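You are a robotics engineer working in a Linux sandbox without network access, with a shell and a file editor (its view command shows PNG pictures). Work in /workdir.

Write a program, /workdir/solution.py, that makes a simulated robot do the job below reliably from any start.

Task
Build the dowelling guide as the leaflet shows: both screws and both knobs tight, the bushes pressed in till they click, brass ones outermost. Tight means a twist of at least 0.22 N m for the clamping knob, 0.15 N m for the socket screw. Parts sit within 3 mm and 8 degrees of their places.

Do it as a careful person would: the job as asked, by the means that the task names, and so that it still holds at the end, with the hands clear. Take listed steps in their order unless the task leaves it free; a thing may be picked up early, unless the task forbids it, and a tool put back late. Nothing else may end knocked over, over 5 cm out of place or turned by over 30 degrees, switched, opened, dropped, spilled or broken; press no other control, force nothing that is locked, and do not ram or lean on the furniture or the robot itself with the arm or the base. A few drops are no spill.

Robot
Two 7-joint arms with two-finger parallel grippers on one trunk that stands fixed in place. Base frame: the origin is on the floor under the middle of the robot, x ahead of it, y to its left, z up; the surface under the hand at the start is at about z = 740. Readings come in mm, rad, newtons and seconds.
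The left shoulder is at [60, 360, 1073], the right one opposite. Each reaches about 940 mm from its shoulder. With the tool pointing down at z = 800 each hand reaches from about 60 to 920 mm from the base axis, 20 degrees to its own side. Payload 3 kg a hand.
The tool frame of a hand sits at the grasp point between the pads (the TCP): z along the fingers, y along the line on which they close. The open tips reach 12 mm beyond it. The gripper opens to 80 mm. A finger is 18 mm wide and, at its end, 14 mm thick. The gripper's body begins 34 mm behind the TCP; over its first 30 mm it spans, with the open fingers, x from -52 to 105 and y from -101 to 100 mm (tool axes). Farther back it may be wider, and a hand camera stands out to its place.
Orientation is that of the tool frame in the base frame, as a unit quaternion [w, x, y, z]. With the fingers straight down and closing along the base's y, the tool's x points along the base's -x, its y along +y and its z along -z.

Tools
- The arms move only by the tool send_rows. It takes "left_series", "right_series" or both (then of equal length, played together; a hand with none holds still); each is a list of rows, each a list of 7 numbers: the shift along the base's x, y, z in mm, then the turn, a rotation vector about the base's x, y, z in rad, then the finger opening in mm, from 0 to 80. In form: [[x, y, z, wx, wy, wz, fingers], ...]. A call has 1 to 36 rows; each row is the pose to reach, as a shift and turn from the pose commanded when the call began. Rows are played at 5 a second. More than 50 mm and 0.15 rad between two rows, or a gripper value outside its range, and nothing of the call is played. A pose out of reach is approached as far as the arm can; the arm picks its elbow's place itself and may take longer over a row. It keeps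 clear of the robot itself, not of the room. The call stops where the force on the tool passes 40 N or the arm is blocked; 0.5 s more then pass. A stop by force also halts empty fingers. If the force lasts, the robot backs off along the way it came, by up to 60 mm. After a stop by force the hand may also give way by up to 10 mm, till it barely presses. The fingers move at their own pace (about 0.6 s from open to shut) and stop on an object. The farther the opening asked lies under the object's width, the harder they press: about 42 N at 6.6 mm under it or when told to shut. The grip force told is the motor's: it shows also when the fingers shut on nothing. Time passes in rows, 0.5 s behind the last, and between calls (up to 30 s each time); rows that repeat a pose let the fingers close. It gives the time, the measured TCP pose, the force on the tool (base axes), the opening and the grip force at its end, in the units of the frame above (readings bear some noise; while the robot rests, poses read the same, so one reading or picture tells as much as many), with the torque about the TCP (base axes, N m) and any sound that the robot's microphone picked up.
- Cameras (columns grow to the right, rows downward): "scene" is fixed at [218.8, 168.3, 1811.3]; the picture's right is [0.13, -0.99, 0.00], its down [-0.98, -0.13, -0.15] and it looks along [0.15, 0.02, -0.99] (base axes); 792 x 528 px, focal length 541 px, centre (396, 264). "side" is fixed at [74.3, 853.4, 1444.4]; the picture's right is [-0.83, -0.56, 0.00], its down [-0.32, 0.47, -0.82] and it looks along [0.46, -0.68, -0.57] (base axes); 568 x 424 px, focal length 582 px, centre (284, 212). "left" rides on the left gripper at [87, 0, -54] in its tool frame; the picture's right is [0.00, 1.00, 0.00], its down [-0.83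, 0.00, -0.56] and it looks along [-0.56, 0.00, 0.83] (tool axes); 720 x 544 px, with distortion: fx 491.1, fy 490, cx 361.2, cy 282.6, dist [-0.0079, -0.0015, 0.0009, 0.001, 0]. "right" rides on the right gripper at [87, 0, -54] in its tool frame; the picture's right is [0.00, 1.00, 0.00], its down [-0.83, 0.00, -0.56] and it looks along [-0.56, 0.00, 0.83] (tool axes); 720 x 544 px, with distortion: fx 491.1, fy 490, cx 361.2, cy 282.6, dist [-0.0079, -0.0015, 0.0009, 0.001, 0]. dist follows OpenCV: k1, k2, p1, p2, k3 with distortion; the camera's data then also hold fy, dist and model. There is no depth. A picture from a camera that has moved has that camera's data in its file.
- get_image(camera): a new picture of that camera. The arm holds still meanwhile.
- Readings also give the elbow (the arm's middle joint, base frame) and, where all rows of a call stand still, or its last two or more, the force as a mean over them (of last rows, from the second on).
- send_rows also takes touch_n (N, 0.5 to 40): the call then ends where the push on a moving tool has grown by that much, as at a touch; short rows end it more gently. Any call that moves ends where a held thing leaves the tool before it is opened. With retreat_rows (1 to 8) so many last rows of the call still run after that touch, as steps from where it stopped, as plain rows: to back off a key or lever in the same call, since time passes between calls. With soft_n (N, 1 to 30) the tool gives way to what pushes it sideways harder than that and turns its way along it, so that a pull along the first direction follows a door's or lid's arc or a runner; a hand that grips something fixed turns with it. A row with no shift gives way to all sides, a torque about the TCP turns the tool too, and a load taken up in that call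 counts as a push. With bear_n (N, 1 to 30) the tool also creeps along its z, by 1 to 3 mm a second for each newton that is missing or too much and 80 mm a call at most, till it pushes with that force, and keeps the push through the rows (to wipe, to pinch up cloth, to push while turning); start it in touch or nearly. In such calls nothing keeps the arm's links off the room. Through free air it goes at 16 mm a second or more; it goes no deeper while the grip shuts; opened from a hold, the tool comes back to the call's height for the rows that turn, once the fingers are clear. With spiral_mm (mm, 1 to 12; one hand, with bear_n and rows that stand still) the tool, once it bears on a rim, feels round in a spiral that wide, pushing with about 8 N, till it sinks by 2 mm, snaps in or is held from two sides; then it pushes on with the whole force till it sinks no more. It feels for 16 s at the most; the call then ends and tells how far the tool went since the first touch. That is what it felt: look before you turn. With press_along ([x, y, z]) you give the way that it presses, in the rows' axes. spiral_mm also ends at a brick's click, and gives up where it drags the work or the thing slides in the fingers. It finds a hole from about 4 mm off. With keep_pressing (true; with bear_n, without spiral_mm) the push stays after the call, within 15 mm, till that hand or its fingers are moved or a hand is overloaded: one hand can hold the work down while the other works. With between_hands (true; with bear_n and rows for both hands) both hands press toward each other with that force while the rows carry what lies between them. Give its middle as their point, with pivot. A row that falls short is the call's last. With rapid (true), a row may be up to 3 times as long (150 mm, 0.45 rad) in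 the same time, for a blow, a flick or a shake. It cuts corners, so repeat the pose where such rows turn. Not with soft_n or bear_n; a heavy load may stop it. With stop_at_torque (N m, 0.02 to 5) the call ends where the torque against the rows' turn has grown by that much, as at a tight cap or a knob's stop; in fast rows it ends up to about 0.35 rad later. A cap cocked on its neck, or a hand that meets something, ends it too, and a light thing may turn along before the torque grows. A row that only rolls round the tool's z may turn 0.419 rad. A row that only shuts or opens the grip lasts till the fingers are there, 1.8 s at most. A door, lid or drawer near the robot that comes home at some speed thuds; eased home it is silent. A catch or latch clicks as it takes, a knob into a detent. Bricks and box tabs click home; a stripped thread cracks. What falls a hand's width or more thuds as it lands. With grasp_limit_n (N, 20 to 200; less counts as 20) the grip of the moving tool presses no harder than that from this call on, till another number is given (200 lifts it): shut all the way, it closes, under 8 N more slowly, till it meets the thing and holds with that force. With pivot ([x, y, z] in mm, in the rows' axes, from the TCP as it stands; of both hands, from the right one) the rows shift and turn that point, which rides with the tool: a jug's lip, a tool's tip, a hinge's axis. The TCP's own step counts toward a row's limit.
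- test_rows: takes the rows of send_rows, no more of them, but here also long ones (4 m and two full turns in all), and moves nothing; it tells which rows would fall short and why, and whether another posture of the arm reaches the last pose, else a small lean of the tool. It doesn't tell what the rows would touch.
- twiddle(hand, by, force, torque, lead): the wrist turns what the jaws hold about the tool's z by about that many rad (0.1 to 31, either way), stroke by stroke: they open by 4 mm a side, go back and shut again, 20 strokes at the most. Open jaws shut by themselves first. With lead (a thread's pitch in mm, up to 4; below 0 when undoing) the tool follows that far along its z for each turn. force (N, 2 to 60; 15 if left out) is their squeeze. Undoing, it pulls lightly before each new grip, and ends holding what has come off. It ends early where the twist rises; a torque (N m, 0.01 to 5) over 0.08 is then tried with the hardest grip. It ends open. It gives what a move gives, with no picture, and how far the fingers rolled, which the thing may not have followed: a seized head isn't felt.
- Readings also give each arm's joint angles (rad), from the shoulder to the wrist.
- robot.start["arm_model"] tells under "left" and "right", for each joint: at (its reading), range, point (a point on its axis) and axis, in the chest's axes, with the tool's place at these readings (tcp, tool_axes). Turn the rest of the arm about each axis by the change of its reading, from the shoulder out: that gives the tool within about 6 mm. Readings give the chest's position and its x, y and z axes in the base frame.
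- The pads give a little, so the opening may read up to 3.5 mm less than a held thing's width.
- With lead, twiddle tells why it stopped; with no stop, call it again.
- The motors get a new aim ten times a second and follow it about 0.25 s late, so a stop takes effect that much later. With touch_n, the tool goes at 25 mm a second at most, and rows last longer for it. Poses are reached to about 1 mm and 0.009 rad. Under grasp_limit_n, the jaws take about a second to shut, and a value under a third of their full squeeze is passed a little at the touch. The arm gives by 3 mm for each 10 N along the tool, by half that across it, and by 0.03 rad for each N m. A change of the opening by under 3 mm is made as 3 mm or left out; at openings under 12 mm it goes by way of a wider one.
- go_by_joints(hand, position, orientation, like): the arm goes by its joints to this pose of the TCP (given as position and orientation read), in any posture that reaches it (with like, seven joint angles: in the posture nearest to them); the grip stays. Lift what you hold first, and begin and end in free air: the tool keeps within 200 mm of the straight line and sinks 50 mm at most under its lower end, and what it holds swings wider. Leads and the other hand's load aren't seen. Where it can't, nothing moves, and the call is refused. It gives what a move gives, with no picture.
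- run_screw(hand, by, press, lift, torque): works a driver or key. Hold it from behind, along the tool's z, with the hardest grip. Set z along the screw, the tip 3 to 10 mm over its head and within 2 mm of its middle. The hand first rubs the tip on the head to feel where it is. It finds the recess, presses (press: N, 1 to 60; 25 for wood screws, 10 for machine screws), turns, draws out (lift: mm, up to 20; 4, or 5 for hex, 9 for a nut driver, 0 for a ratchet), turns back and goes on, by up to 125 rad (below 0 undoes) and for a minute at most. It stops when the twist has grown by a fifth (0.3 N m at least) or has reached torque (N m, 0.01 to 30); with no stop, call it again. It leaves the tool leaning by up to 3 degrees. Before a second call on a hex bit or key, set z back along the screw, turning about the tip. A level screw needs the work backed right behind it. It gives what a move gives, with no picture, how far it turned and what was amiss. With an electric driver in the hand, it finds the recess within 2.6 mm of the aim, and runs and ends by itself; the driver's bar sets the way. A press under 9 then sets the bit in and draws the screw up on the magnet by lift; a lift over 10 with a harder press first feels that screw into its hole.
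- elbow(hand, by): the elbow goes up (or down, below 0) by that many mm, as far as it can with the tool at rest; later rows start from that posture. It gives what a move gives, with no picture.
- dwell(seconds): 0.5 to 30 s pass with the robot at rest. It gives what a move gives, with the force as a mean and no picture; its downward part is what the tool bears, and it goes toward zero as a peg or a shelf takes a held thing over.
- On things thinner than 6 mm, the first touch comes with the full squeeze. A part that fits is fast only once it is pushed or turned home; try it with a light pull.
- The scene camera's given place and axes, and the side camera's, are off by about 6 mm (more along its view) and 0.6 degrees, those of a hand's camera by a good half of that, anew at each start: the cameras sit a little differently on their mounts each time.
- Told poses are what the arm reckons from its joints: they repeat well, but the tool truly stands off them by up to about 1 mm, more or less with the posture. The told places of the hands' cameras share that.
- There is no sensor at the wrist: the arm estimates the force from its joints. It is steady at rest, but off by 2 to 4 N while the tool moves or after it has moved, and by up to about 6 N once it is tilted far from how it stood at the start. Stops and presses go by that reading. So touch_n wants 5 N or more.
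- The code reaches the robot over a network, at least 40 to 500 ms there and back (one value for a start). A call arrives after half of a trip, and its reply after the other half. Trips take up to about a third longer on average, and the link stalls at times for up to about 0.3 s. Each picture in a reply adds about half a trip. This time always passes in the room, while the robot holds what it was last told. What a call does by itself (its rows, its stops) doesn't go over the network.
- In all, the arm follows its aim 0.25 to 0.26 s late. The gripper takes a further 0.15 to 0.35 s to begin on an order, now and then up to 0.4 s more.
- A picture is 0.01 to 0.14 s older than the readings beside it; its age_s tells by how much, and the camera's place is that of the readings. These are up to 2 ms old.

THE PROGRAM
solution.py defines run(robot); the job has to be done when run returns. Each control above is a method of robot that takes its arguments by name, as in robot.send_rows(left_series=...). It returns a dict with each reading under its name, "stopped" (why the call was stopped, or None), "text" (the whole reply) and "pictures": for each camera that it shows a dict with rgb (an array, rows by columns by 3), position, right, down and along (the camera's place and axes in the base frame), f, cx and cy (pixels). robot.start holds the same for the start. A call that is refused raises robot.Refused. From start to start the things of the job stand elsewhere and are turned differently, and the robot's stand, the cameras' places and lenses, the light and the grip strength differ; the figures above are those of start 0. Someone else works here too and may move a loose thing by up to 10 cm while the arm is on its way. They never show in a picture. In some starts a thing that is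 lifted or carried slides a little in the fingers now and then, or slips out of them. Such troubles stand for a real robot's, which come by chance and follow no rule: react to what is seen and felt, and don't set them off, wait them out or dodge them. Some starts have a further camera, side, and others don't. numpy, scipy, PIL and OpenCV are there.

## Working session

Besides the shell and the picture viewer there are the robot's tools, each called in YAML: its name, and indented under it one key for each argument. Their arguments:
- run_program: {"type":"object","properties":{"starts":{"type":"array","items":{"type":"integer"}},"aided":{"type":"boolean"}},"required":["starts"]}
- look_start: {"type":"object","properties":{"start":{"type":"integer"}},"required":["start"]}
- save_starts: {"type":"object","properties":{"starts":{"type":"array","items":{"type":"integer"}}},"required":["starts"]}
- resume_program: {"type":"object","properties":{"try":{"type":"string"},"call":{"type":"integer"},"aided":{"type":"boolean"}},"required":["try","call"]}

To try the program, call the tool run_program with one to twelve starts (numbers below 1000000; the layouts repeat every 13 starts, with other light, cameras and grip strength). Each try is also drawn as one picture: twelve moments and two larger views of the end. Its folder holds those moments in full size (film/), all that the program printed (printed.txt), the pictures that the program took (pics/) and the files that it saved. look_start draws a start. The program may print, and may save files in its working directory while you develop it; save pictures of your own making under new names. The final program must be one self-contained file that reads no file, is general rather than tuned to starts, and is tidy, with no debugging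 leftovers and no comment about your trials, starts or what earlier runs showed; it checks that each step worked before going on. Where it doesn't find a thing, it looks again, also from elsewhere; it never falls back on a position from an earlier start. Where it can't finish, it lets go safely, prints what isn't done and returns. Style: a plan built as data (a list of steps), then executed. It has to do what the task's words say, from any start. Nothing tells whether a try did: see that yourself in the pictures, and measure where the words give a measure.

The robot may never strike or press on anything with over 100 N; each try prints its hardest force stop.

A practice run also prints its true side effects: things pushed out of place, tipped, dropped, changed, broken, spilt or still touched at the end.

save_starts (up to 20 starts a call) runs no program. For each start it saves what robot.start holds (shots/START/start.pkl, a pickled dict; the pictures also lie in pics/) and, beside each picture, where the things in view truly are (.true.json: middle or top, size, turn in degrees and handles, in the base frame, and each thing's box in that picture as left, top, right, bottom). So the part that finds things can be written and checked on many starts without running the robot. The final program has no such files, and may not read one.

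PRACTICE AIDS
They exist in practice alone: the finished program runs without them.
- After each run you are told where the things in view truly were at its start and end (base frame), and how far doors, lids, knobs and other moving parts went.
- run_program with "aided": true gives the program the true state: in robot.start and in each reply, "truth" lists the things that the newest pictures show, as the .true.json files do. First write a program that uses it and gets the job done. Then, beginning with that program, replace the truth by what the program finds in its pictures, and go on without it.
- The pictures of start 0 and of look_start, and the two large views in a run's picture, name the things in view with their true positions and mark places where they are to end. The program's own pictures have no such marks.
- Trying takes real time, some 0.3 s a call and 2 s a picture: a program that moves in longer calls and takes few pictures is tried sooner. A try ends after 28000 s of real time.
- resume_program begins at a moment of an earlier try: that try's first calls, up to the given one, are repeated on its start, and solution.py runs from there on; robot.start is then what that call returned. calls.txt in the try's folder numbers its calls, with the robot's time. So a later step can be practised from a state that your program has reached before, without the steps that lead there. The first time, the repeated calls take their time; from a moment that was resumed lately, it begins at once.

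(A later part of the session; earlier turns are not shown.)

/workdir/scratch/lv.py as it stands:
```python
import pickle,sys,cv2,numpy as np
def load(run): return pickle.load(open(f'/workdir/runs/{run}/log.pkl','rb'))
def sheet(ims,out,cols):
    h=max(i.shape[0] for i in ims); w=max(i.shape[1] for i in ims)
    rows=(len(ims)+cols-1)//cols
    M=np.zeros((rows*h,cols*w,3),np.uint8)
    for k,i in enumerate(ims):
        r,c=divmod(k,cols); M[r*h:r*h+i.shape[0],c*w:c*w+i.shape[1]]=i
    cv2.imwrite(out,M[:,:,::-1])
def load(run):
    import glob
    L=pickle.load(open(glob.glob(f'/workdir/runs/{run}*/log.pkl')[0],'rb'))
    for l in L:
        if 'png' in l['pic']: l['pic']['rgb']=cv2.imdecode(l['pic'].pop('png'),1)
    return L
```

View /workdir/scratch/m1.png

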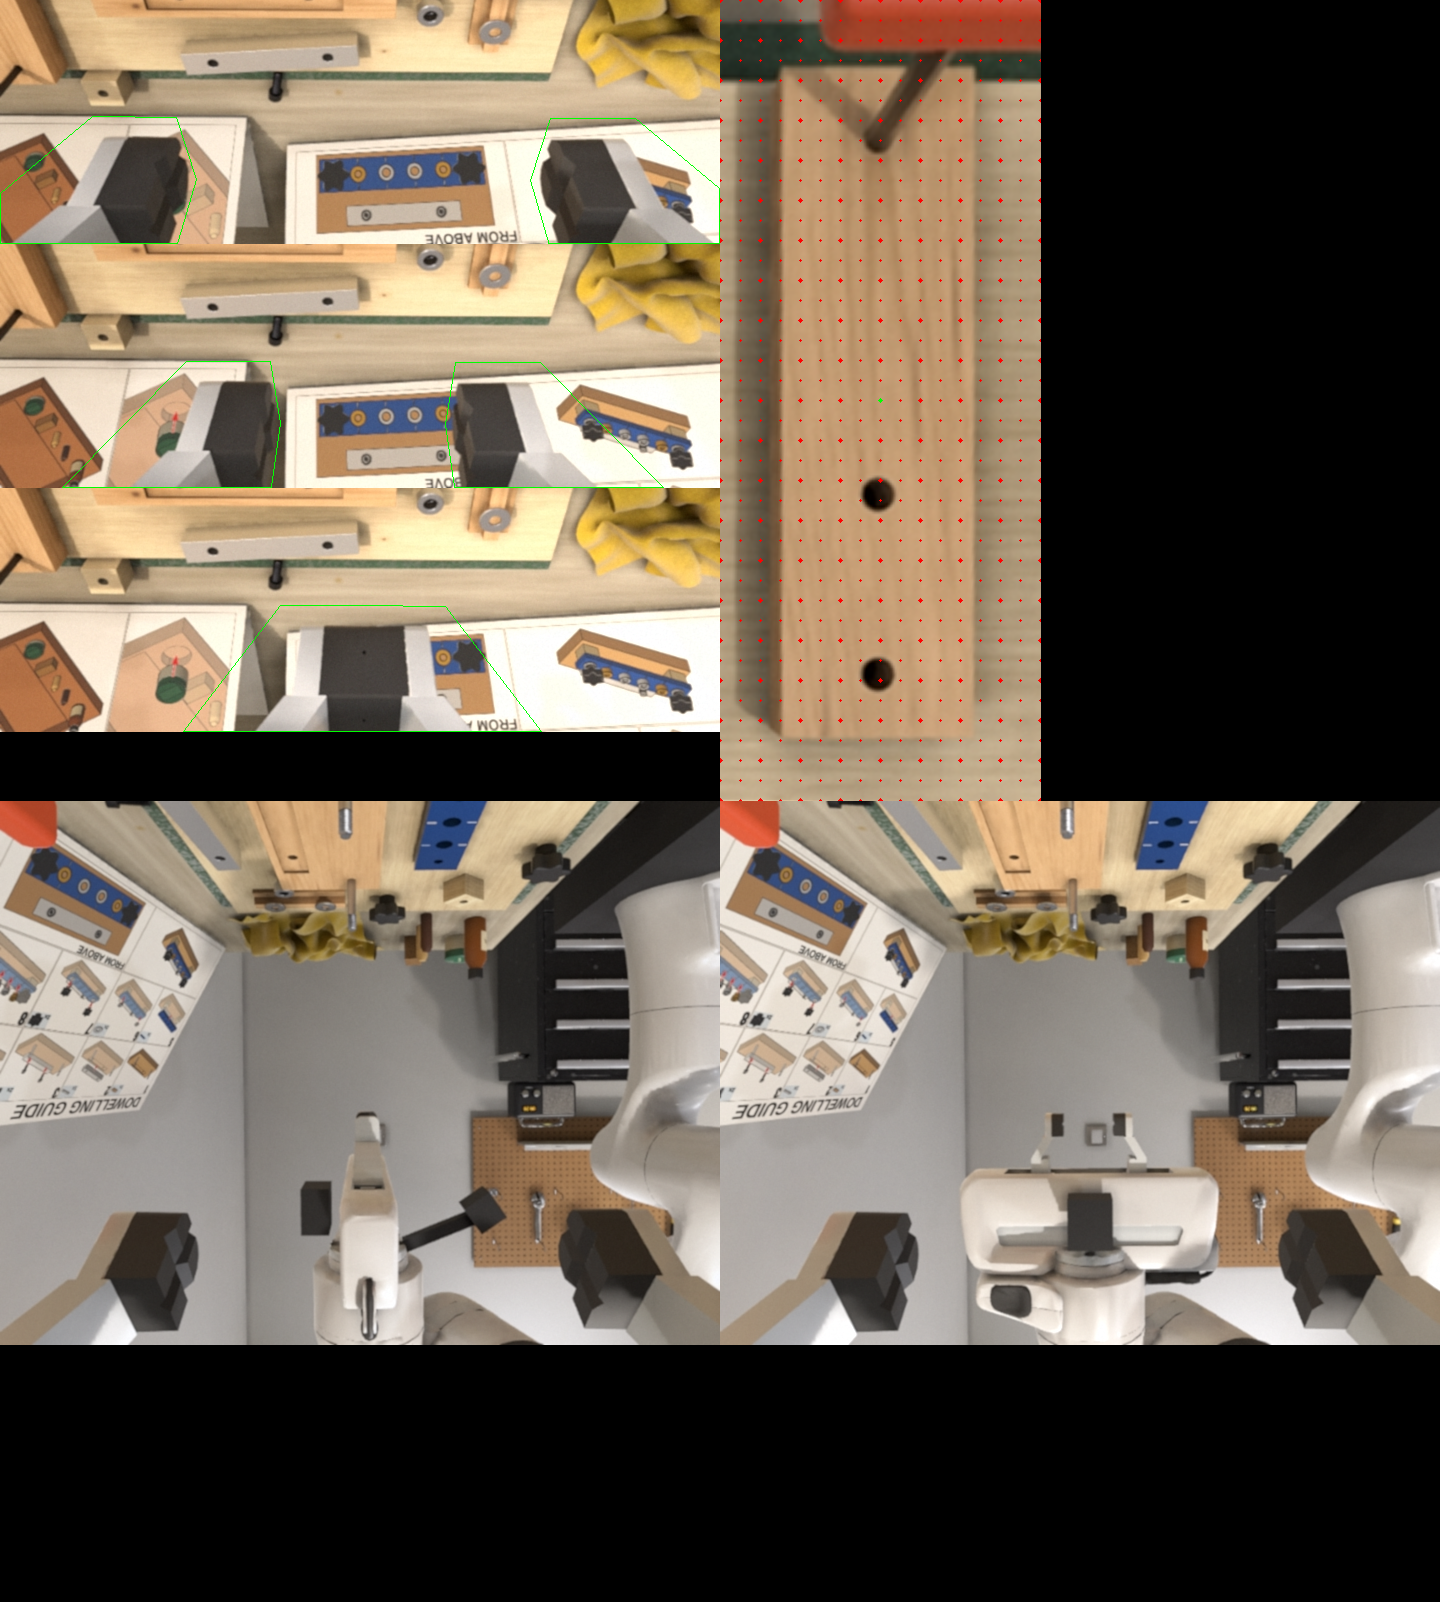

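```bash
cd /workdir; ls; ls src scratch runs; wc -l src/*; cat src/a_geom.py src/b_view.py
```

```text
__pycache__
pics
runs
scratch
shots
solution.py
src
start0
runs:
002_start10
003_start0
004_start0
005_start0
006_start0
007_start0
008_start0
009_start0
010_start0
011_start0
012_start0
013_start0
014_start0
015_start1
015_start10
015_start2
015_start3
016_start0
016_start11
016_start12
016_start4
016_start5
016_start6
016_start7
016_start8
016_start9
017_start0
018_start0

scratch:
all.py
base0.py
dev.py
lv.py
m1.png
m2.png
mk.sh
mont.py
mount0L.npy
mount0L1.npy
mounts.pkl
t1.py
t2.py
t3.py
t4.py
t5.py
t6.py
t7.py
v0.py
v1.py
x1.py
x2.py
x3.py
x4.py
x5.py
x6.py
x7.py
x8.py
x9.py

src:
a_geom.py
b_view.py
c_shape.py
d_fit.py
e_hand.py
   78 src/a_geom.py
   89 src/b_view.py
  109 src/c_shape.py
   57 src/d_fit.py
   98 src/e_hand.py
  431 total
import cv2
import numpy as np
from scipy.optimize import least_squares
from scipy.spatial.transform import Rotation

X, Y, Z = np.eye(3)


# ---------------------------------------------------------------- geometry

def unit(v):
    v = np.asarray(v, float)
    return v / np.maximum(np.linalg.norm(v, axis=-1, keepdims=True), 1e-9)


def rot(vector):
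    return cv2.Rodrigues(np.asarray(vector, float))[0]


def rotvec(matrix):
    return Rotation.from_matrix(matrix).as_rotvec()


def turn(axis, degrees):
    return rot(unit(axis) * np.radians(degrees))


def angle(a, b):
    """Degrees between two directions."""
    return float(np.degrees(np.arccos(np.clip(unit(a) @ unit(b), -1, 1))))


def swing(a, b):
    """The shortest rotation that takes direction a to direction b."""
    axis = np.cross(a, b)
    if np.linalg.norm(axis) < 1e-6:
        axis = np.cross(a, X if abs(unit(a)[0]) < 0.9 else Y)
    return turn(axis, angle(a, b))


def heading(v):
    return float(np.degrees(np.arctan2(v[1], v[0])))


def wrap(degrees, period=360.0):
    return (degrees + period / 2) % period - period / 2


class Pose:
    """A rigid placement: rotation R, then shift p (mm)."""

    def __init__(self, p=(0, 0, 0), R=None):
        self.p = np.array(p, float)
        self.R = np.eye(3) if R is None else np.array(R, float)

    def __call__(self, points):
        return np.asarray(points, float) @ self.R.T + self.p

    def __matmul__(self, other):
        return Pose(self(other.p), self.R @ other.R)

    def inv(self):
        return Pose(-self.R.T @ self.p, self.R.T)

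    def shifted(self, shift):
        return Pose(self.p + shift, self.R)

    def turned(self, R, about=None):
        about = self.p if about is None else np.asarray(about, float)
        return Pose(about + R @ (self.p - about), R @ self.R)

    @property
    def axis(self):
        return self.R[:, 2]

    @property
    def yaw(self):
        return heading(self.R[:, 0])


# ---------------------------------------------------------------- pictures

CAMERA = Pose((87, 0, -54), np.column_stack([Y, (-0.8272, 0, -0.5619), (-0.5619, 0, 0.8272)]))   # in the tool frame


def box_corners(x, y, z):
    return np.array([(a, b, c) for a in x for b in y for c in z], float)


class View:
    """A hand camera's picture. `mount` (shift, rotation in the camera's axes) corrects the told place."""

    def __init__(self, picture, mount, opening):
        self.rgb, self.opening = np.asarray(picture["rgb"]), opening
        self.height, self.width = self.rgb.shape[:2]
        self.focal = np.array([picture["f"], picture.get("fy", picture["f"])], float)
        self.centre = np.array([picture["cx"], picture["cy"]], float)
        self.dist = np.array(picture.get("dist", np.zeros(5)), float)
        u, _, vt = np.linalg.svd(np.column_stack([picture[k] for k in ("right", "down", "along")]))
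        self.told = Pose(picture["position"], u @ vt)
        self.tool = self.told @ CAMERA.inv()
        self.remount(mount)

    def remount(self, mount):
        self.mount = np.array(mount, float)
        self.pose = self.told @ Pose(mount[:3], rot(mount[3:]))
        self.fingers = np.zeros((self.height, self.width), np.uint8)
        for side in (1, -1):
            inner = side * (self.opening / 2 - 0.5)
            corners = np.vstack([box_corners((-11, 11), (inner, inner + side * 18), (13,)),
                                 box_corners((-13, 14), (inner, inner + side * 36), (-30,))])
            cv2.fillConvexPoly(self.fingers, cv2.convexHull(self.project(self.tool(corners)).astype(np.int32)), 1)

    def depth(self, points):
        return (np.asarray(points, float) - self.pose.p) @ self.pose.axis

    def project(self, points):
        local = (np.asarray(points, float) - self.pose.p) @ self.pose.R
        x, y = (local[..., k] / np.maximum(local[..., 2], 1.0) for k in (0, 1))
        k1, k2, p1, p2, k3 = self.dist
        r2 = np.minimum(x * x + y * y, 2.0)
        radial = 1 + r2 * (k1 + r2 * (k2 + r2 * k3))
        bent = np.stack([x * radial + 2 * p1 * x * y + p2 * (r2 + 2 * x * x),
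                         y * radial + 2 * p2 * x * y + p1 * (r2 + 2 * y * y)], -1)
        return bent * self.focal + self.centre

    def rays(self, pixels):
        flat = (np.asarray(pixels, float).reshape(-1, 1, 2) - self.centre) / self.focal
        flat = cv2.undistortPoints(flat, np.eye(3), self.dist).reshape(-1, 2)
        return unit(np.column_stack([flat, np.ones(len(flat))]) @ self.pose.R.T)

    def on_level(self, pixels, z):
        """Where the pixels' rays meet the level z."""
        rays = self.rays(pixels)
        return self.pose.p + rays * ((z - self.pose.p[2]) / rays[:, 2:])

    def sees(self, points, margin=4):
        """Which points lie in the picture and not behind a finger."""
        pixels = self.project(points)
        inside = ((pixels >= margin) & (pixels < (self.width - margin, self.height - margin))).all(-1)
        column, row = (np.clip(pixels[..., k], 0, size - 1).astype(int) for k, size in enumerate((self.width, self.height)))
        between = np.abs((points - self.tool.p) @ self.tool.R[:, 1]) < self.opening / 2 - 0.5
        return inside & (between | (self.fingers[row, column] == 0))

    def colours(self, pixels):
        pixels = np.asarray(pixels, np.float32)
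        grid = pixels.reshape(len(pixels), -1, 2)
        found = cv2.remap(self.rgb, grid[..., 0], grid[..., 1], cv2.INTER_LINEAR, borderMode=cv2.BORDER_REPLICATE)
        return found.reshape(*pixels.shape[:-1], 3).astype(np.float32)

    def edges_near(self, pixels, normals, reach):
        """Along each normal: the offset (px) and the contrast of the clearest edge, nearer ones preferred."""
        steps = np.arange(-reach - 2, reach + 2.1, 0.5)
        along = normals[:, ::-1] * (1, -1)
        line = pixels[:, None] + normals[:, None] * steps[:, None]
        profile = sum((self.colours(line + k * along[:, None]) / 255) ** 1.5 for k in (-1.2, 0, 1.2)) / 3
        profile = (profile[:, :-2] + profile[:, 1:-1] + profile[:, 2:]) / 3
        slope = np.linalg.norm(profile[:, 4:] - profile[:, :-4], axis=2)
        level = np.log(profile + 0.04)
        contrast = np.linalg.norm(level[:, 5:-1] - level[:, 1:-5], axis=2)
        contrast *= (slope[:, 1:-1] >= slope[:, :-2]) & (slope[:, 1:-1] > slope[:, 2:])
        steps = steps[4:-4]
        merit = np.sqrt(contrast) * np.exp(-0.5 * (steps / (0.8 * reach)) ** 2)
        rows, best = np.arange(len(pixels)), merit.argmax(1)
        before, top, after = (slope[rows, best + k] for k in range(3))
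        fine = 0.25 * (before - after) / np.minimum(before - 2 * top + after, -1e-6)
        return steps[best] + np.clip(fine, -0.25, 0.25), contrast[rows, best]
```

```bash
cd /workdir; cat src/c_shape.py src/d_fit.py src/e_hand.py
```

```text
# ---------------------------------------------------------------- shapes

def circle(radius, x=0.0, y=0.0, lobes=0.0):
    a = np.linspace(0, 2 * np.pi, 72, endpoint=False)
    radius = radius + lobes * np.cos(6 * a)
    return np.column_stack([x + radius * np.cos(a), y + radius * np.sin(a)])


def oblong(length, width, x=0.0, y=0.0):
    return np.array([[1, 1], [-1, 1], [-1, -1], [1, -1]]) * (length / 2, width / 2) + (x, y)


def lattice(*ticks):
    return np.stack(np.meshgrid(*ticks, indexing="ij"), -1)


class Prism:
    """An outline (counter-clockwise) with holes, drawn out from level low to level high, its rims rounded."""
    CELL = 0.25

    def __init__(self, outline, low, high, holes=(), rounding=0.0):
        self.outline, self.low, self.high, self.holes, self.rounding = outline, low, high, holes, rounding
        self.corner = outline.min(0) - 1
        self.mask = np.zeros(np.ceil((outline.max(0) + 1 - self.corner) / self.CELL).astype(int)[::-1], np.uint8)
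        for value, ring in [(1, outline)] + [(0, hole) for hole in holes]:
            cv2.fillPoly(self.mask, [np.round((ring - self.corner) / self.CELL).astype(np.int32)], value)

    def contains(self, points):
        inside = (points[..., 2] > self.low) & (points[..., 2] < self.high)
        cell = np.round((points[inside][:, :2] - self.corner) / self.CELL).astype(int)
        ix, iy = (np.clip(cell[:, k], 0, self.mask.shape[1 - k] - 1) for k in (0, 1))
        inside[inside] = self.mask[iy, ix] > 0
        return inside

    def rims(self, spacing):
        """Points on the upper and lower rims: place, tangent, the normals of the two faces that meet there,
        the rounding, and whether the rim is a hole's."""
        for ring, is_hole in [(self.outline, False)] + [(hole[::-1], True) for hole in self.holes]:
            closed = np.vstack([ring, ring[:1]])
            run = np.r_[0, np.cumsum(np.linalg.norm(np.diff(closed, axis=0), axis=1))]
            count = max(16, int(run[-1] / spacing))
            at = (np.arange(count) + 0.5) * run[-1] / count
            xy = np.column_stack([np.interp(at, run, closed[:, k]) for k in (0, 1)])
            tangent = np.pad(unit(np.diff(closed, axis=0))[np.searchsorted(run, at) - 1], ((0, 0), (0, 1)))
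            for level, up in ((self.high, 1), (self.low, -1)):
                yield (np.column_stack([xy, np.full(count, level)]), tangent, np.cross(tangent, Z),
                       np.tile(up * Z, (count, 1)), np.full(count, self.rounding), np.full(count, is_hole))

    def uprights(self, eye, spacing):
        """Points on the upright lines that show from eye: outlines against the background, and corners."""
        sides = np.roll(self.outline, -1, 0) - self.outline
        offset = eye[:2] - self.outline
        facing = sides[:, 1] * offset[:, 0] - sides[:, 0] * offset[:, 1] > 0
        before = np.roll(facing, 1)
        corners = self.outline[facing | before if len(sides) == 4 else facing != before]
        count = max(1, int((self.high - self.low) / spacing))
        levels = self.low + (np.arange(count) + 0.5) * (self.high - self.low) / count
        return np.column_stack([np.repeat(corners, count, 0), np.tile(levels, len(corners))])

    def skin(self, spacing):
        """Points all over the surface, the holes left closed."""
        ring = np.vstack([rim[0] for rim in self.rims(spacing) if not rim[5][0] and rim[3][0, 2] > 0])[:, :2]
        face = lattice(*(np.arange(a, b, spacing) for a, b in zip(self.outline.min(0), self.outline.max(0))))
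        filled = Prism(self.outline, -1, 1).contains(np.pad(face, ((0, 0), (0, 0), (0, 1))))
        levels = np.linspace(self.low, self.high, 2 + int((self.high - self.low) / spacing))
        layers = [(ring, level) for level in levels] + [(face[filled], self.low), (face[filled], self.high)]
        return np.vstack([np.column_stack([xy, np.full(len(xy), level)]) for xy, level in layers])


class Shape:
    """A solid made of prisms, which can tell the edges that show from a viewpoint."""
    MARCH = np.array([0.8, 1.3, 2, 3, 4, 5.5, 7, 9, 11, 13.5, 16, 19, 22, 26, 30, 35, 41, 48, 56, 65, 75, 86])

    def __init__(self, spacing, *prisms):
        self.prisms, self.spacing = prisms, spacing
        rims = [np.concatenate(column) for column in zip(*(rim for prism in prisms for rim in prism.rims(spacing)))]
        point, _, side, cap = rims[:4]
        covered = self.contains(point - 0.4 * side + 0.4 * cap)
        flush = self.contains(point + 0.4 * side - 0.4 * cap) | covered & ~self.contains(point + 0.4 * side + 0.4 * cap)
        rims[4] = rims[4] * ~covered
        self.rims = [column[~flush] for column in rims]
        self.skin = np.vstack([prism.skin(1.4) for prism in prisms]).astype(np.float32)
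        self.size = np.ptp(self.skin, axis=0).astype(float)
        self.middle = self.size[2] / 2 * Z
        self.radius = float(np.linalg.norm(self.skin - self.middle, axis=1).max())

    def contains(self, points):
        return np.any([prism.contains(points) for prism in self.prisms], axis=0)

    def hides(self, points, eye):
        return self.contains(points[:, None] + unit(eye - points)[:, None] * self.MARCH[:, None]).any(1)

    def edges(self, eye):
        """Points on the edges that show from eye, and their tangents."""
        point, tangent, side, cap, rounding, hole = self.rims
        sight = unit(eye - point)
        cap_shows, side_shows = (sight * cap).sum(1) > 0.05, (sight * side).sum(1) > 0.05
        crease = cap_shows & side_shows
        keep = (cap_shows | side_shows & ~hole) & ~(crease & (rounding > 2))
        keep[keep] = ~self.hides((point + 0.3 * side + 0.3 * cap)[keep], eye)
        grazed = unit(np.cross(tangent, sight))
        grazed *= np.sign((grazed * (side + cap)).sum(1, keepdims=True))
        point = point + rounding[:, None] * (np.where(crease[:, None], unit(side + cap), grazed) - side - cap)
        upright = np.vstack([prism.uprights(eye, self.spacing) for prism in self.prisms])
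        aside = 0.45 * unit(np.cross(eye - upright, Z))
        upright = upright[~(self.hides(upright + aside, eye) & self.hides(upright - aside, eye))]
        return np.vstack([point[keep], upright]), np.vstack([tangent[keep], np.tile(Z, (len(upright), 1))])


# ---------------------------------------------------------------- fitting shapes to pictures

def outline(shape, pose, view):
    """The shape's edge points that the view shows: their places, pixels and normals in the picture."""
    points, tangents = shape.edges(pose.inv()(view.pose.p))
    points, tangents = pose(points), tangents @ pose.R.T
    pixels = view.project(points)
    ahead = view.project(points + tangents) - pixels
    keep = view.sees(points) & (np.linalg.norm(ahead, axis=1) * view.depth(points) > 0.25 * view.focal[0])
    return points[keep], pixels[keep], unit(ahead[keep])[:, ::-1] * (1, -1)


def fit(shape, pose, views, slack, reaches=(4, 3, 2, 2), axes=np.eye(3), calibrate=False):
    """Draw the shape onto the pictures' edges. `slack` tells how far the pose may be off: mm along and degrees
    about the given axes. With `calibrate`, the mount of the views' camera is fitted as well."""
    start = pose
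    stiffness = 1 / np.r_[slack[:3], np.radians(slack[3:]), [4] * 3, [0.01] * 3] ** 2
    for reach in reaches:
        rows, offsets, weights = [np.zeros((0, 12))], [[]], [[]]
        for view in views:
            points, pixels, normals = outline(shape, pose, view)
            if len(points) < 8:
                continue
            offset, contrast = view.edges_near(pixels, normals, reach)
            local = (points - view.pose.p) @ view.pose.R
            slope = normals * view.focal / local[:, 2:]
            slope = np.column_stack([slope, -(slope * local[:, :2]).sum(1) / local[:, 2]])
            pull = slope @ view.pose.R.T
            rows.append(np.hstack([pull @ axes, np.cross(points - pose.p, pull) @ axes, -slope, -np.cross(local, slope)]))
            offsets.append(offset)
            weights.append(np.minimum(contrast / 0.3, 1) ** 2 * min(1, 60 / len(points)))
        size = 12 if calibrate else 6
        rows, offsets, weights = np.vstack(rows)[:, :size], np.concatenate(offsets), np.concatenate(weights)
        moved = np.r_[(pose.p - start.p) @ axes, rotvec(pose.R @ start.R.T) @ axes, views[0].mount]
        step = np.zeros(size)
        for scale in (reach, reach / 2, reach / 4, reach / 5):
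            trusted = rows.T * weights / (1 + ((offsets - rows @ step) / scale) ** 2)
            step = np.linalg.solve(trusted @ rows + np.diag(stiffness[:size]),
                                   trusted @ offsets - (stiffness * moved)[:size])
        pose = pose.turned(rot(axes @ step[3:6])).shifted(axes @ step[:3])
        if calibrate:
            for view in views:
                view.remount(moved[6:] + step[6:])
    return pose


def agreement(shape, pose, views):
    """The share of the shape's edges that the pictures bear out, from 0 to 1."""
    marks = []
    for view in views:
        points, pixels, normals = outline(shape, pose, view)
        if len(points) >= 8:
            offset, contrast = view.edges_near(pixels, normals, 2)
            marks.append(np.minimum(contrast / 0.3, 1) * np.exp(-0.5 * (offset / 0.8) ** 2))
    return float(np.concatenate(marks).mean()) if marks else 0.0


# ---------------------------------------------------------------- hands

DOWN = np.diag([-1.0, 1.0, -1.0])   # fingers down, camera on the robot's side
TIP = 12.0                          # the finger tips reach this far beyond the TCP


class Trouble(Exception):
    """A step did not go as planned."""


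def upright(yaw):
    return turn(Z, yaw) @ DOWN


class Hand:
    """One arm with its gripper and camera."""

    def __init__(self, robot, readings, name):
        self.robot, self.readings, self.name = robot, readings, name
        self.side = 1 if name == "left" else -1
        self.shoulder = np.add(readings["chest position"], robot.start["arm_model"][name]["point"][0])
        self.mount = np.zeros(6)
        self.aim = self.pose
        self.opening = min(self.width, 80.0)

    @property
    def pose(self):
        w, x, y, z = self.readings[self.name + "_orientation"]
        return Pose(self.readings[self.name + "_position"], Rotation.from_quat([x, y, z, w]).as_matrix())

    @property
    def width(self):
        return float(self.readings[self.name + "_grip_width"])

    @property
    def force(self):
        return np.array(self.readings[self.name + "_force"], float)

    def mid_yaw(self, p):
        """The yaw at which the last joint stands in the middle of its range."""
        return heading(p - self.shoulder) - 45 * self.side

    def lean_and_yaw(self, pose):
        lean = swing(-Z, pose.axis)
        middle = self.mid_yaw(pose.p)
        return rotvec(lean), middle + wrap(heading(-(lean.T @ pose.R)[:, 0]) - middle)

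    def between(self, a, b, step):
        """Poses from a to b, turning the way that the wrist allows."""
        (lean_a, yaw_a), (lean_b, yaw_b) = self.lean_and_yaw(a), self.lean_and_yaw(b)
        if np.linalg.norm(rotvec(b.R @ a.R.T)) < 0.3:
            yaw_b = yaw_a + wrap(yaw_b - yaw_a)
        sweep = np.hypot(np.linalg.norm(lean_b - lean_a), np.radians(yaw_b - yaw_a))
        count = max(1, int(np.ceil(max(np.linalg.norm(b.p - a.p) / step, sweep / 0.135))))
        return [Pose(a.p + t * (b.p - a.p), rot(lean_a + t * (lean_b - lean_a)) @ upright(yaw_a + t * (yaw_b - yaw_a)))
                for t in np.arange(1, count + 1) / count]

    def path(self, poses, step):
        return [pose for a, b in zip([self.aim] + list(poses), poses) for pose in self.between(a, b, step)]

    def rows(self, poses):
        return [[float(v) for v in (*(pose.p - self.aim.p), *rotvec(pose.R @ self.aim.R.T), self.opening)]
                for pose in poses]

    def call(self, control, **arguments):
        reply = getattr(self.robot, control)(**arguments)
        self.readings.update(reply)
        return reply

    def play(self, poses, **options):
        """Send the poses as rows. Tells whether the last one was reached."""
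        while poses:
            count = next((k for k, pose in enumerate(poses[:36])
                          if np.linalg.norm(rotvec(pose.R @ self.aim.R.T)) > 3.0), 36)
            part, poses = poses[:count], poses[count:]
            reply = self.call("send_rows", **{self.name + "_series": self.rows(part)}, **options)
            off = self.pose.inv() @ part[-1]
            astray = np.linalg.norm(off.p) > 4 or np.linalg.norm(rotvec(off.R)) > 0.04
            if reply["stopped"] or "out of reach" in reply["text"] or astray or "bear_n" in options:
                self.aim = self.pose
                return False
            self.aim = part[-1]
        return True

    def go(self, *poses, step=40.0, opening=None, rest=0):
        if opening is not None:
            self.opening = opening
        if not self.play(self.path(poses, step) + [poses[-1]] * rest):
            raise Trouble(f"the {self.name} hand did not get to {np.round(poses[-1].p)}")

    def fingers(self, opening, **options):
        self.opening = opening
        self.play([self.aim], **options)

    def look(self):
        return View(self.robot.get_image(camera=self.name)["pictures"][self.name], self.mount, self.width)
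```

```bash
cd /workdir/scratch; cat mk.sh dev.py v1.py x7.py
```

```text
#!/bin/bash
# usage: mk.sh experiment.py
cd /workdir; cat src/*.py scratch/dev.py $1 > solution.py; python3 -m py_compile solution.py


# ---- development helpers
import pickle, time
np.set_printoptions(suppress=True, linewidth=200, precision=2)
class Spy:
    def __init__(s, robot, verbose=True):
        s.r=robot; s.start=robot.start; s.Refused=robot.Refused; s.log=[]; s.st=dict(robot.start); s.truth=robot.start.get('truth'); s.n=0; s.verbose=verbose; s.tag=''
        s.info={}
    def __getattr__(s,name):
        f=getattr(s.r,name)
        def g(**kw):
            r=f(**kw); s.n+=1
            if r.get('truth') is not None: s.truth=r['truth']
            if name=='get_image':
                pic=dict(r['pictures'][kw['camera']]); pic['png']=cv2.imencode('.png',pic.pop('rgb'))[1]
                s.log.append(dict(n=s.n,tag=s.tag,cam=kw['camera'],pic=pic,truth=r.get('truth'),info=dict(s.info),st={k:v for k,v in s.st.items() if k not in('pictures','text','truth','arm_model')}))
                if s.verbose: print(f'   #{s.n} pic {len(s.log)-1} {kw["camera"]} {s.tag}')
                return r
            extra=[l for l in r['text'].split('\n') if not l.startswith(('t:','left_','right_','chest','stops so far','left joints','right joints'))]
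            if name=='test_rows':
                if s.verbose: print(f'   #{s.n} test',extra)
                return r
            s.st.update(r)
            hs=[kw['hand']] if 'hand' in kw else [h for h in('left','right') if h+'_series' in kw] or ['left','right']
            o={k:(round(v,2) if isinstance(v,float) else v) for k,v in kw.items() if not k.endswith('_series') and k!='hand'}
            for h in hs:
                if s.verbose: print(f"   #{s.n} {r['t']} {name[:7]} {h[0]} {o or ''} p{r[h+'_position']} F{r[h+'_force']} T{r[h+'_torque']} w{r[h+'_grip_width']}/{r[h+'_finger_force']}",extra or '')
            return r
        return g
    def save(s): pickle.dump(s.log,open('log.pkl','wb'))
    def things(s,*names):
        for t in s.truth or []:
            if any(n in t['name'] for n in names): print('      truth',t['name'],t['centre'],'yaw',t['yaw'],'tilt',t['tilt'],t['foot_top_z'],{k:v for k,v in t.items() if k not in('name','centre','yaw','tilt','foot_top_z','size','box')} or '')
def resumed(robot):
    robot=Spy(robot); rd=dict(robot.start); rd.update(robot.dwell(seconds=0.5))
    robot.start=dict(robot.start); robot.start.setdefault('arm_model',{'left':{'point':[[60,360,0]]},'right':{'point':[[60,-360,0]]}})
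    return robot,Hand(robot,rd,'left'),Hand(robot,rd,'right')
def near(robot,name,p):
    t=min((t for t in robot.truth if name in t['name']),key=lambda t:np.linalg.norm(np.subtract(t['centre'],p)))
    return t
import sys,glob,time; sys.path.insert(0,'/workdir/scratch')
from lv import *
for f in sorted(glob.glob('/workdir/src/[a-d]_*.py')): exec(open(f).read())
np.set_printoptions(suppress=True,linewidth=200,precision=2)
def draw(v,shape,pose,s=3,pad=15,size=None):
    P,T=shape.edges(pose.inv()(v.pose.p)); uv=v.project(pose(P))
    lo=np.maximum(uv.min(0).astype(int)-pad,0); hi=np.minimum(uv.max(0).astype(int)+pad,(v.width,v.height))
    if (hi<=lo+2).any(): return np.zeros((10,10,3),np.uint8)
    if size: s=size/max(hi-lo)
    im=cv2.resize(v.rgb[lo[1]:hi[1],lo[0]:hi[0]],None,fx=s,fy=s,interpolation=cv2.INTER_CUBIC)
    for q in ((uv-lo+0.5)*s-0.5): cv2.circle(im,(int(round(q[0]*16)),int(round(q[1]*16))),10,(0,255,0),-1,cv2.LINE_AA,4)
    return im
def ortho(v,c,half,z,s=8,grid=True):
    hx,hy=half if isinstance(half,tuple) else (half,half)
    gx,gy=np.meshgrid(np.arange(-hx*s,hx*s+1)/s,np.arange(-hy*s,hy*s+1)/s,indexing='ij')
    P=np.stack([c[0]-gx,c[1]-gy,np.full_like(gx,z)],-1)
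    uv=v.project(P).astype(np.float32)
    im=cv2.remap(v.rgb,uv[...,0],uv[...,1],cv2.INTER_CUBIC)
    if grid:
        for i in range(-(hx//5)*5,hx+1,5):
            for j in range(-(hy//5)*5,hy+1,5):
                cv2.circle(im,(int((j+hy)*s),int((i+hx)*s)),2 if (i%10==0 and j%10==0) else 1,(255,0,0) if (i or j) else (0,255,0),-1)
    return im
def runof(k): return glob.glob(f'/workdir/runs/01[5-7]_start{k}/log.pkl')[-1].split('/')[-2]
def load(run):
    g=glob.glob(f'/workdir/runs/{run}/log.pkl') or glob.glob(f'/workdir/runs/{run}*/log.pkl')
    L=pickle.load(open(g[0],'rb'))
    for l in L:
        if 'png' in l['pic']: l['pic']['rgb']=cv2.imdecode(l['pic'].pop('png'),1)
    return L
def mkview(l,mount=np.zeros(6)):
    v=View(l['pic'],mount,l['st'][l['cam']+'_grip_width']); v.cam=l['cam']; v.tag=l['tag']; return v
def truths(L):
    T={}
    for l in L:
        for t in l['truth'] or []: T[(t['name'],tuple(np.round(np.array(t['centre'])/8)))]=t
    return list(T.values())
CAM=Pose([87,0,-54],np.column_stack([[0,1,0],[-.827,0,-.562],[-.562,0,.827]]))
def viewpoint(target,dist,yaw,lean,up=0.1):
    R=turn(Z,yaw)@turn(Y,lean)@DOWN
    return Pose(target-R@CAM(dist*unit([0,-up,1])),R)
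def both(L,R,a,b):
    pa,pb=L.path([a],45),R.path([b],45); n=max(len(pa),len(pb))+1
    pa+= [a]*(n-len(pa)); pb+=[b]*(n-len(pb))
    r=L.call('send_rows',left_series=L.rows(pa),right_series=R.rows(pb)); L.aim,R.aim=a,b
    if r['stopped'] or 'out of reach' in r['text']: L.aim,R.aim=L.pose,R.pose
def run(robot):
    T0=time.time()
    robot=Spy(robot,verbose=False); rd=dict(robot.start)
    L,R=Hand(robot,rd,'left'),Hand(robot,rd,'right')
    try:
        both(L,R,Pose([390,200,1100],turn(Z,-35)@turn(Y,5)@DOWN),Pose([390,-200,1100],turn(Z,35)@turn(Y,5)@DOWN))
        robot.tag='first'; V=[L.look(),R.look()]
        gx,gy=np.meshgrid(np.arange(150,850,2.),np.arange(-450,450,2.),indexing='ij'); P=np.stack([gx,gy,gx*0+762],-1)
        m=np.ones(gx.shape,bool)
        for v in V:
            uv=v.project(P); c=v.sample(v.rgb,uv).astype(float)
            m&=v.shows(uv)&(c[...,2]>1.5*c[...,0]+10)&(c[...,2]>1.15*c[...,1])
        m=cv2.morphologyEx(m.astype(np.uint8),cv2.MORPH_CLOSE,np.ones((5,5)))
        n,lab,st,cen=cv2.connectedComponentsWithStats(m); k=1+st[1:,4].argmax()
        c=P[lab==k].mean(0); print('plate',c,st[k,4]*4,sorted(st[1:,4]*4)[-3:])
        for H,O in ((L,R),(R,L)):
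            s=H.side
            park=Pose([380,-s*420,1000],upright(0))
            first=True
            for tag,t,d,yaw,lean in (('far',(180,s*140,-10),360,0,14),('near',(-20,s*140,-10),340,0,22)):
                p=viewpoint(c+t,d,yaw,lean); robot.tag=tag
                a,b=p.shifted(s*25*Y),p.shifted(-s*25*Y)
                if tag=='near': a,b=b,a
                if first:
                    both(L,R,*((a,park) if s>0 else (park,a))); first=False
                else: H.go(a,step=45,rest=1)
                H.look(); H.go(b,step=25,rest=1); H.look()
            robot.tag='calib'
            for t,d,yaw,lean in (((0,0,0),230,s*50,5),((20,0,0),250,0,30),((40,0,0),240,-s*90,0),((40,0,0),250,-s*140,25)):
                H.go(viewpoint(c+t,d,yaw,lean),step=45,rest=1); H.look()
    except Trouble as e: print(e)
    print('t',rd['t'],'real',time.time()-T0,'from',T0%10000)
    robot.save()
```

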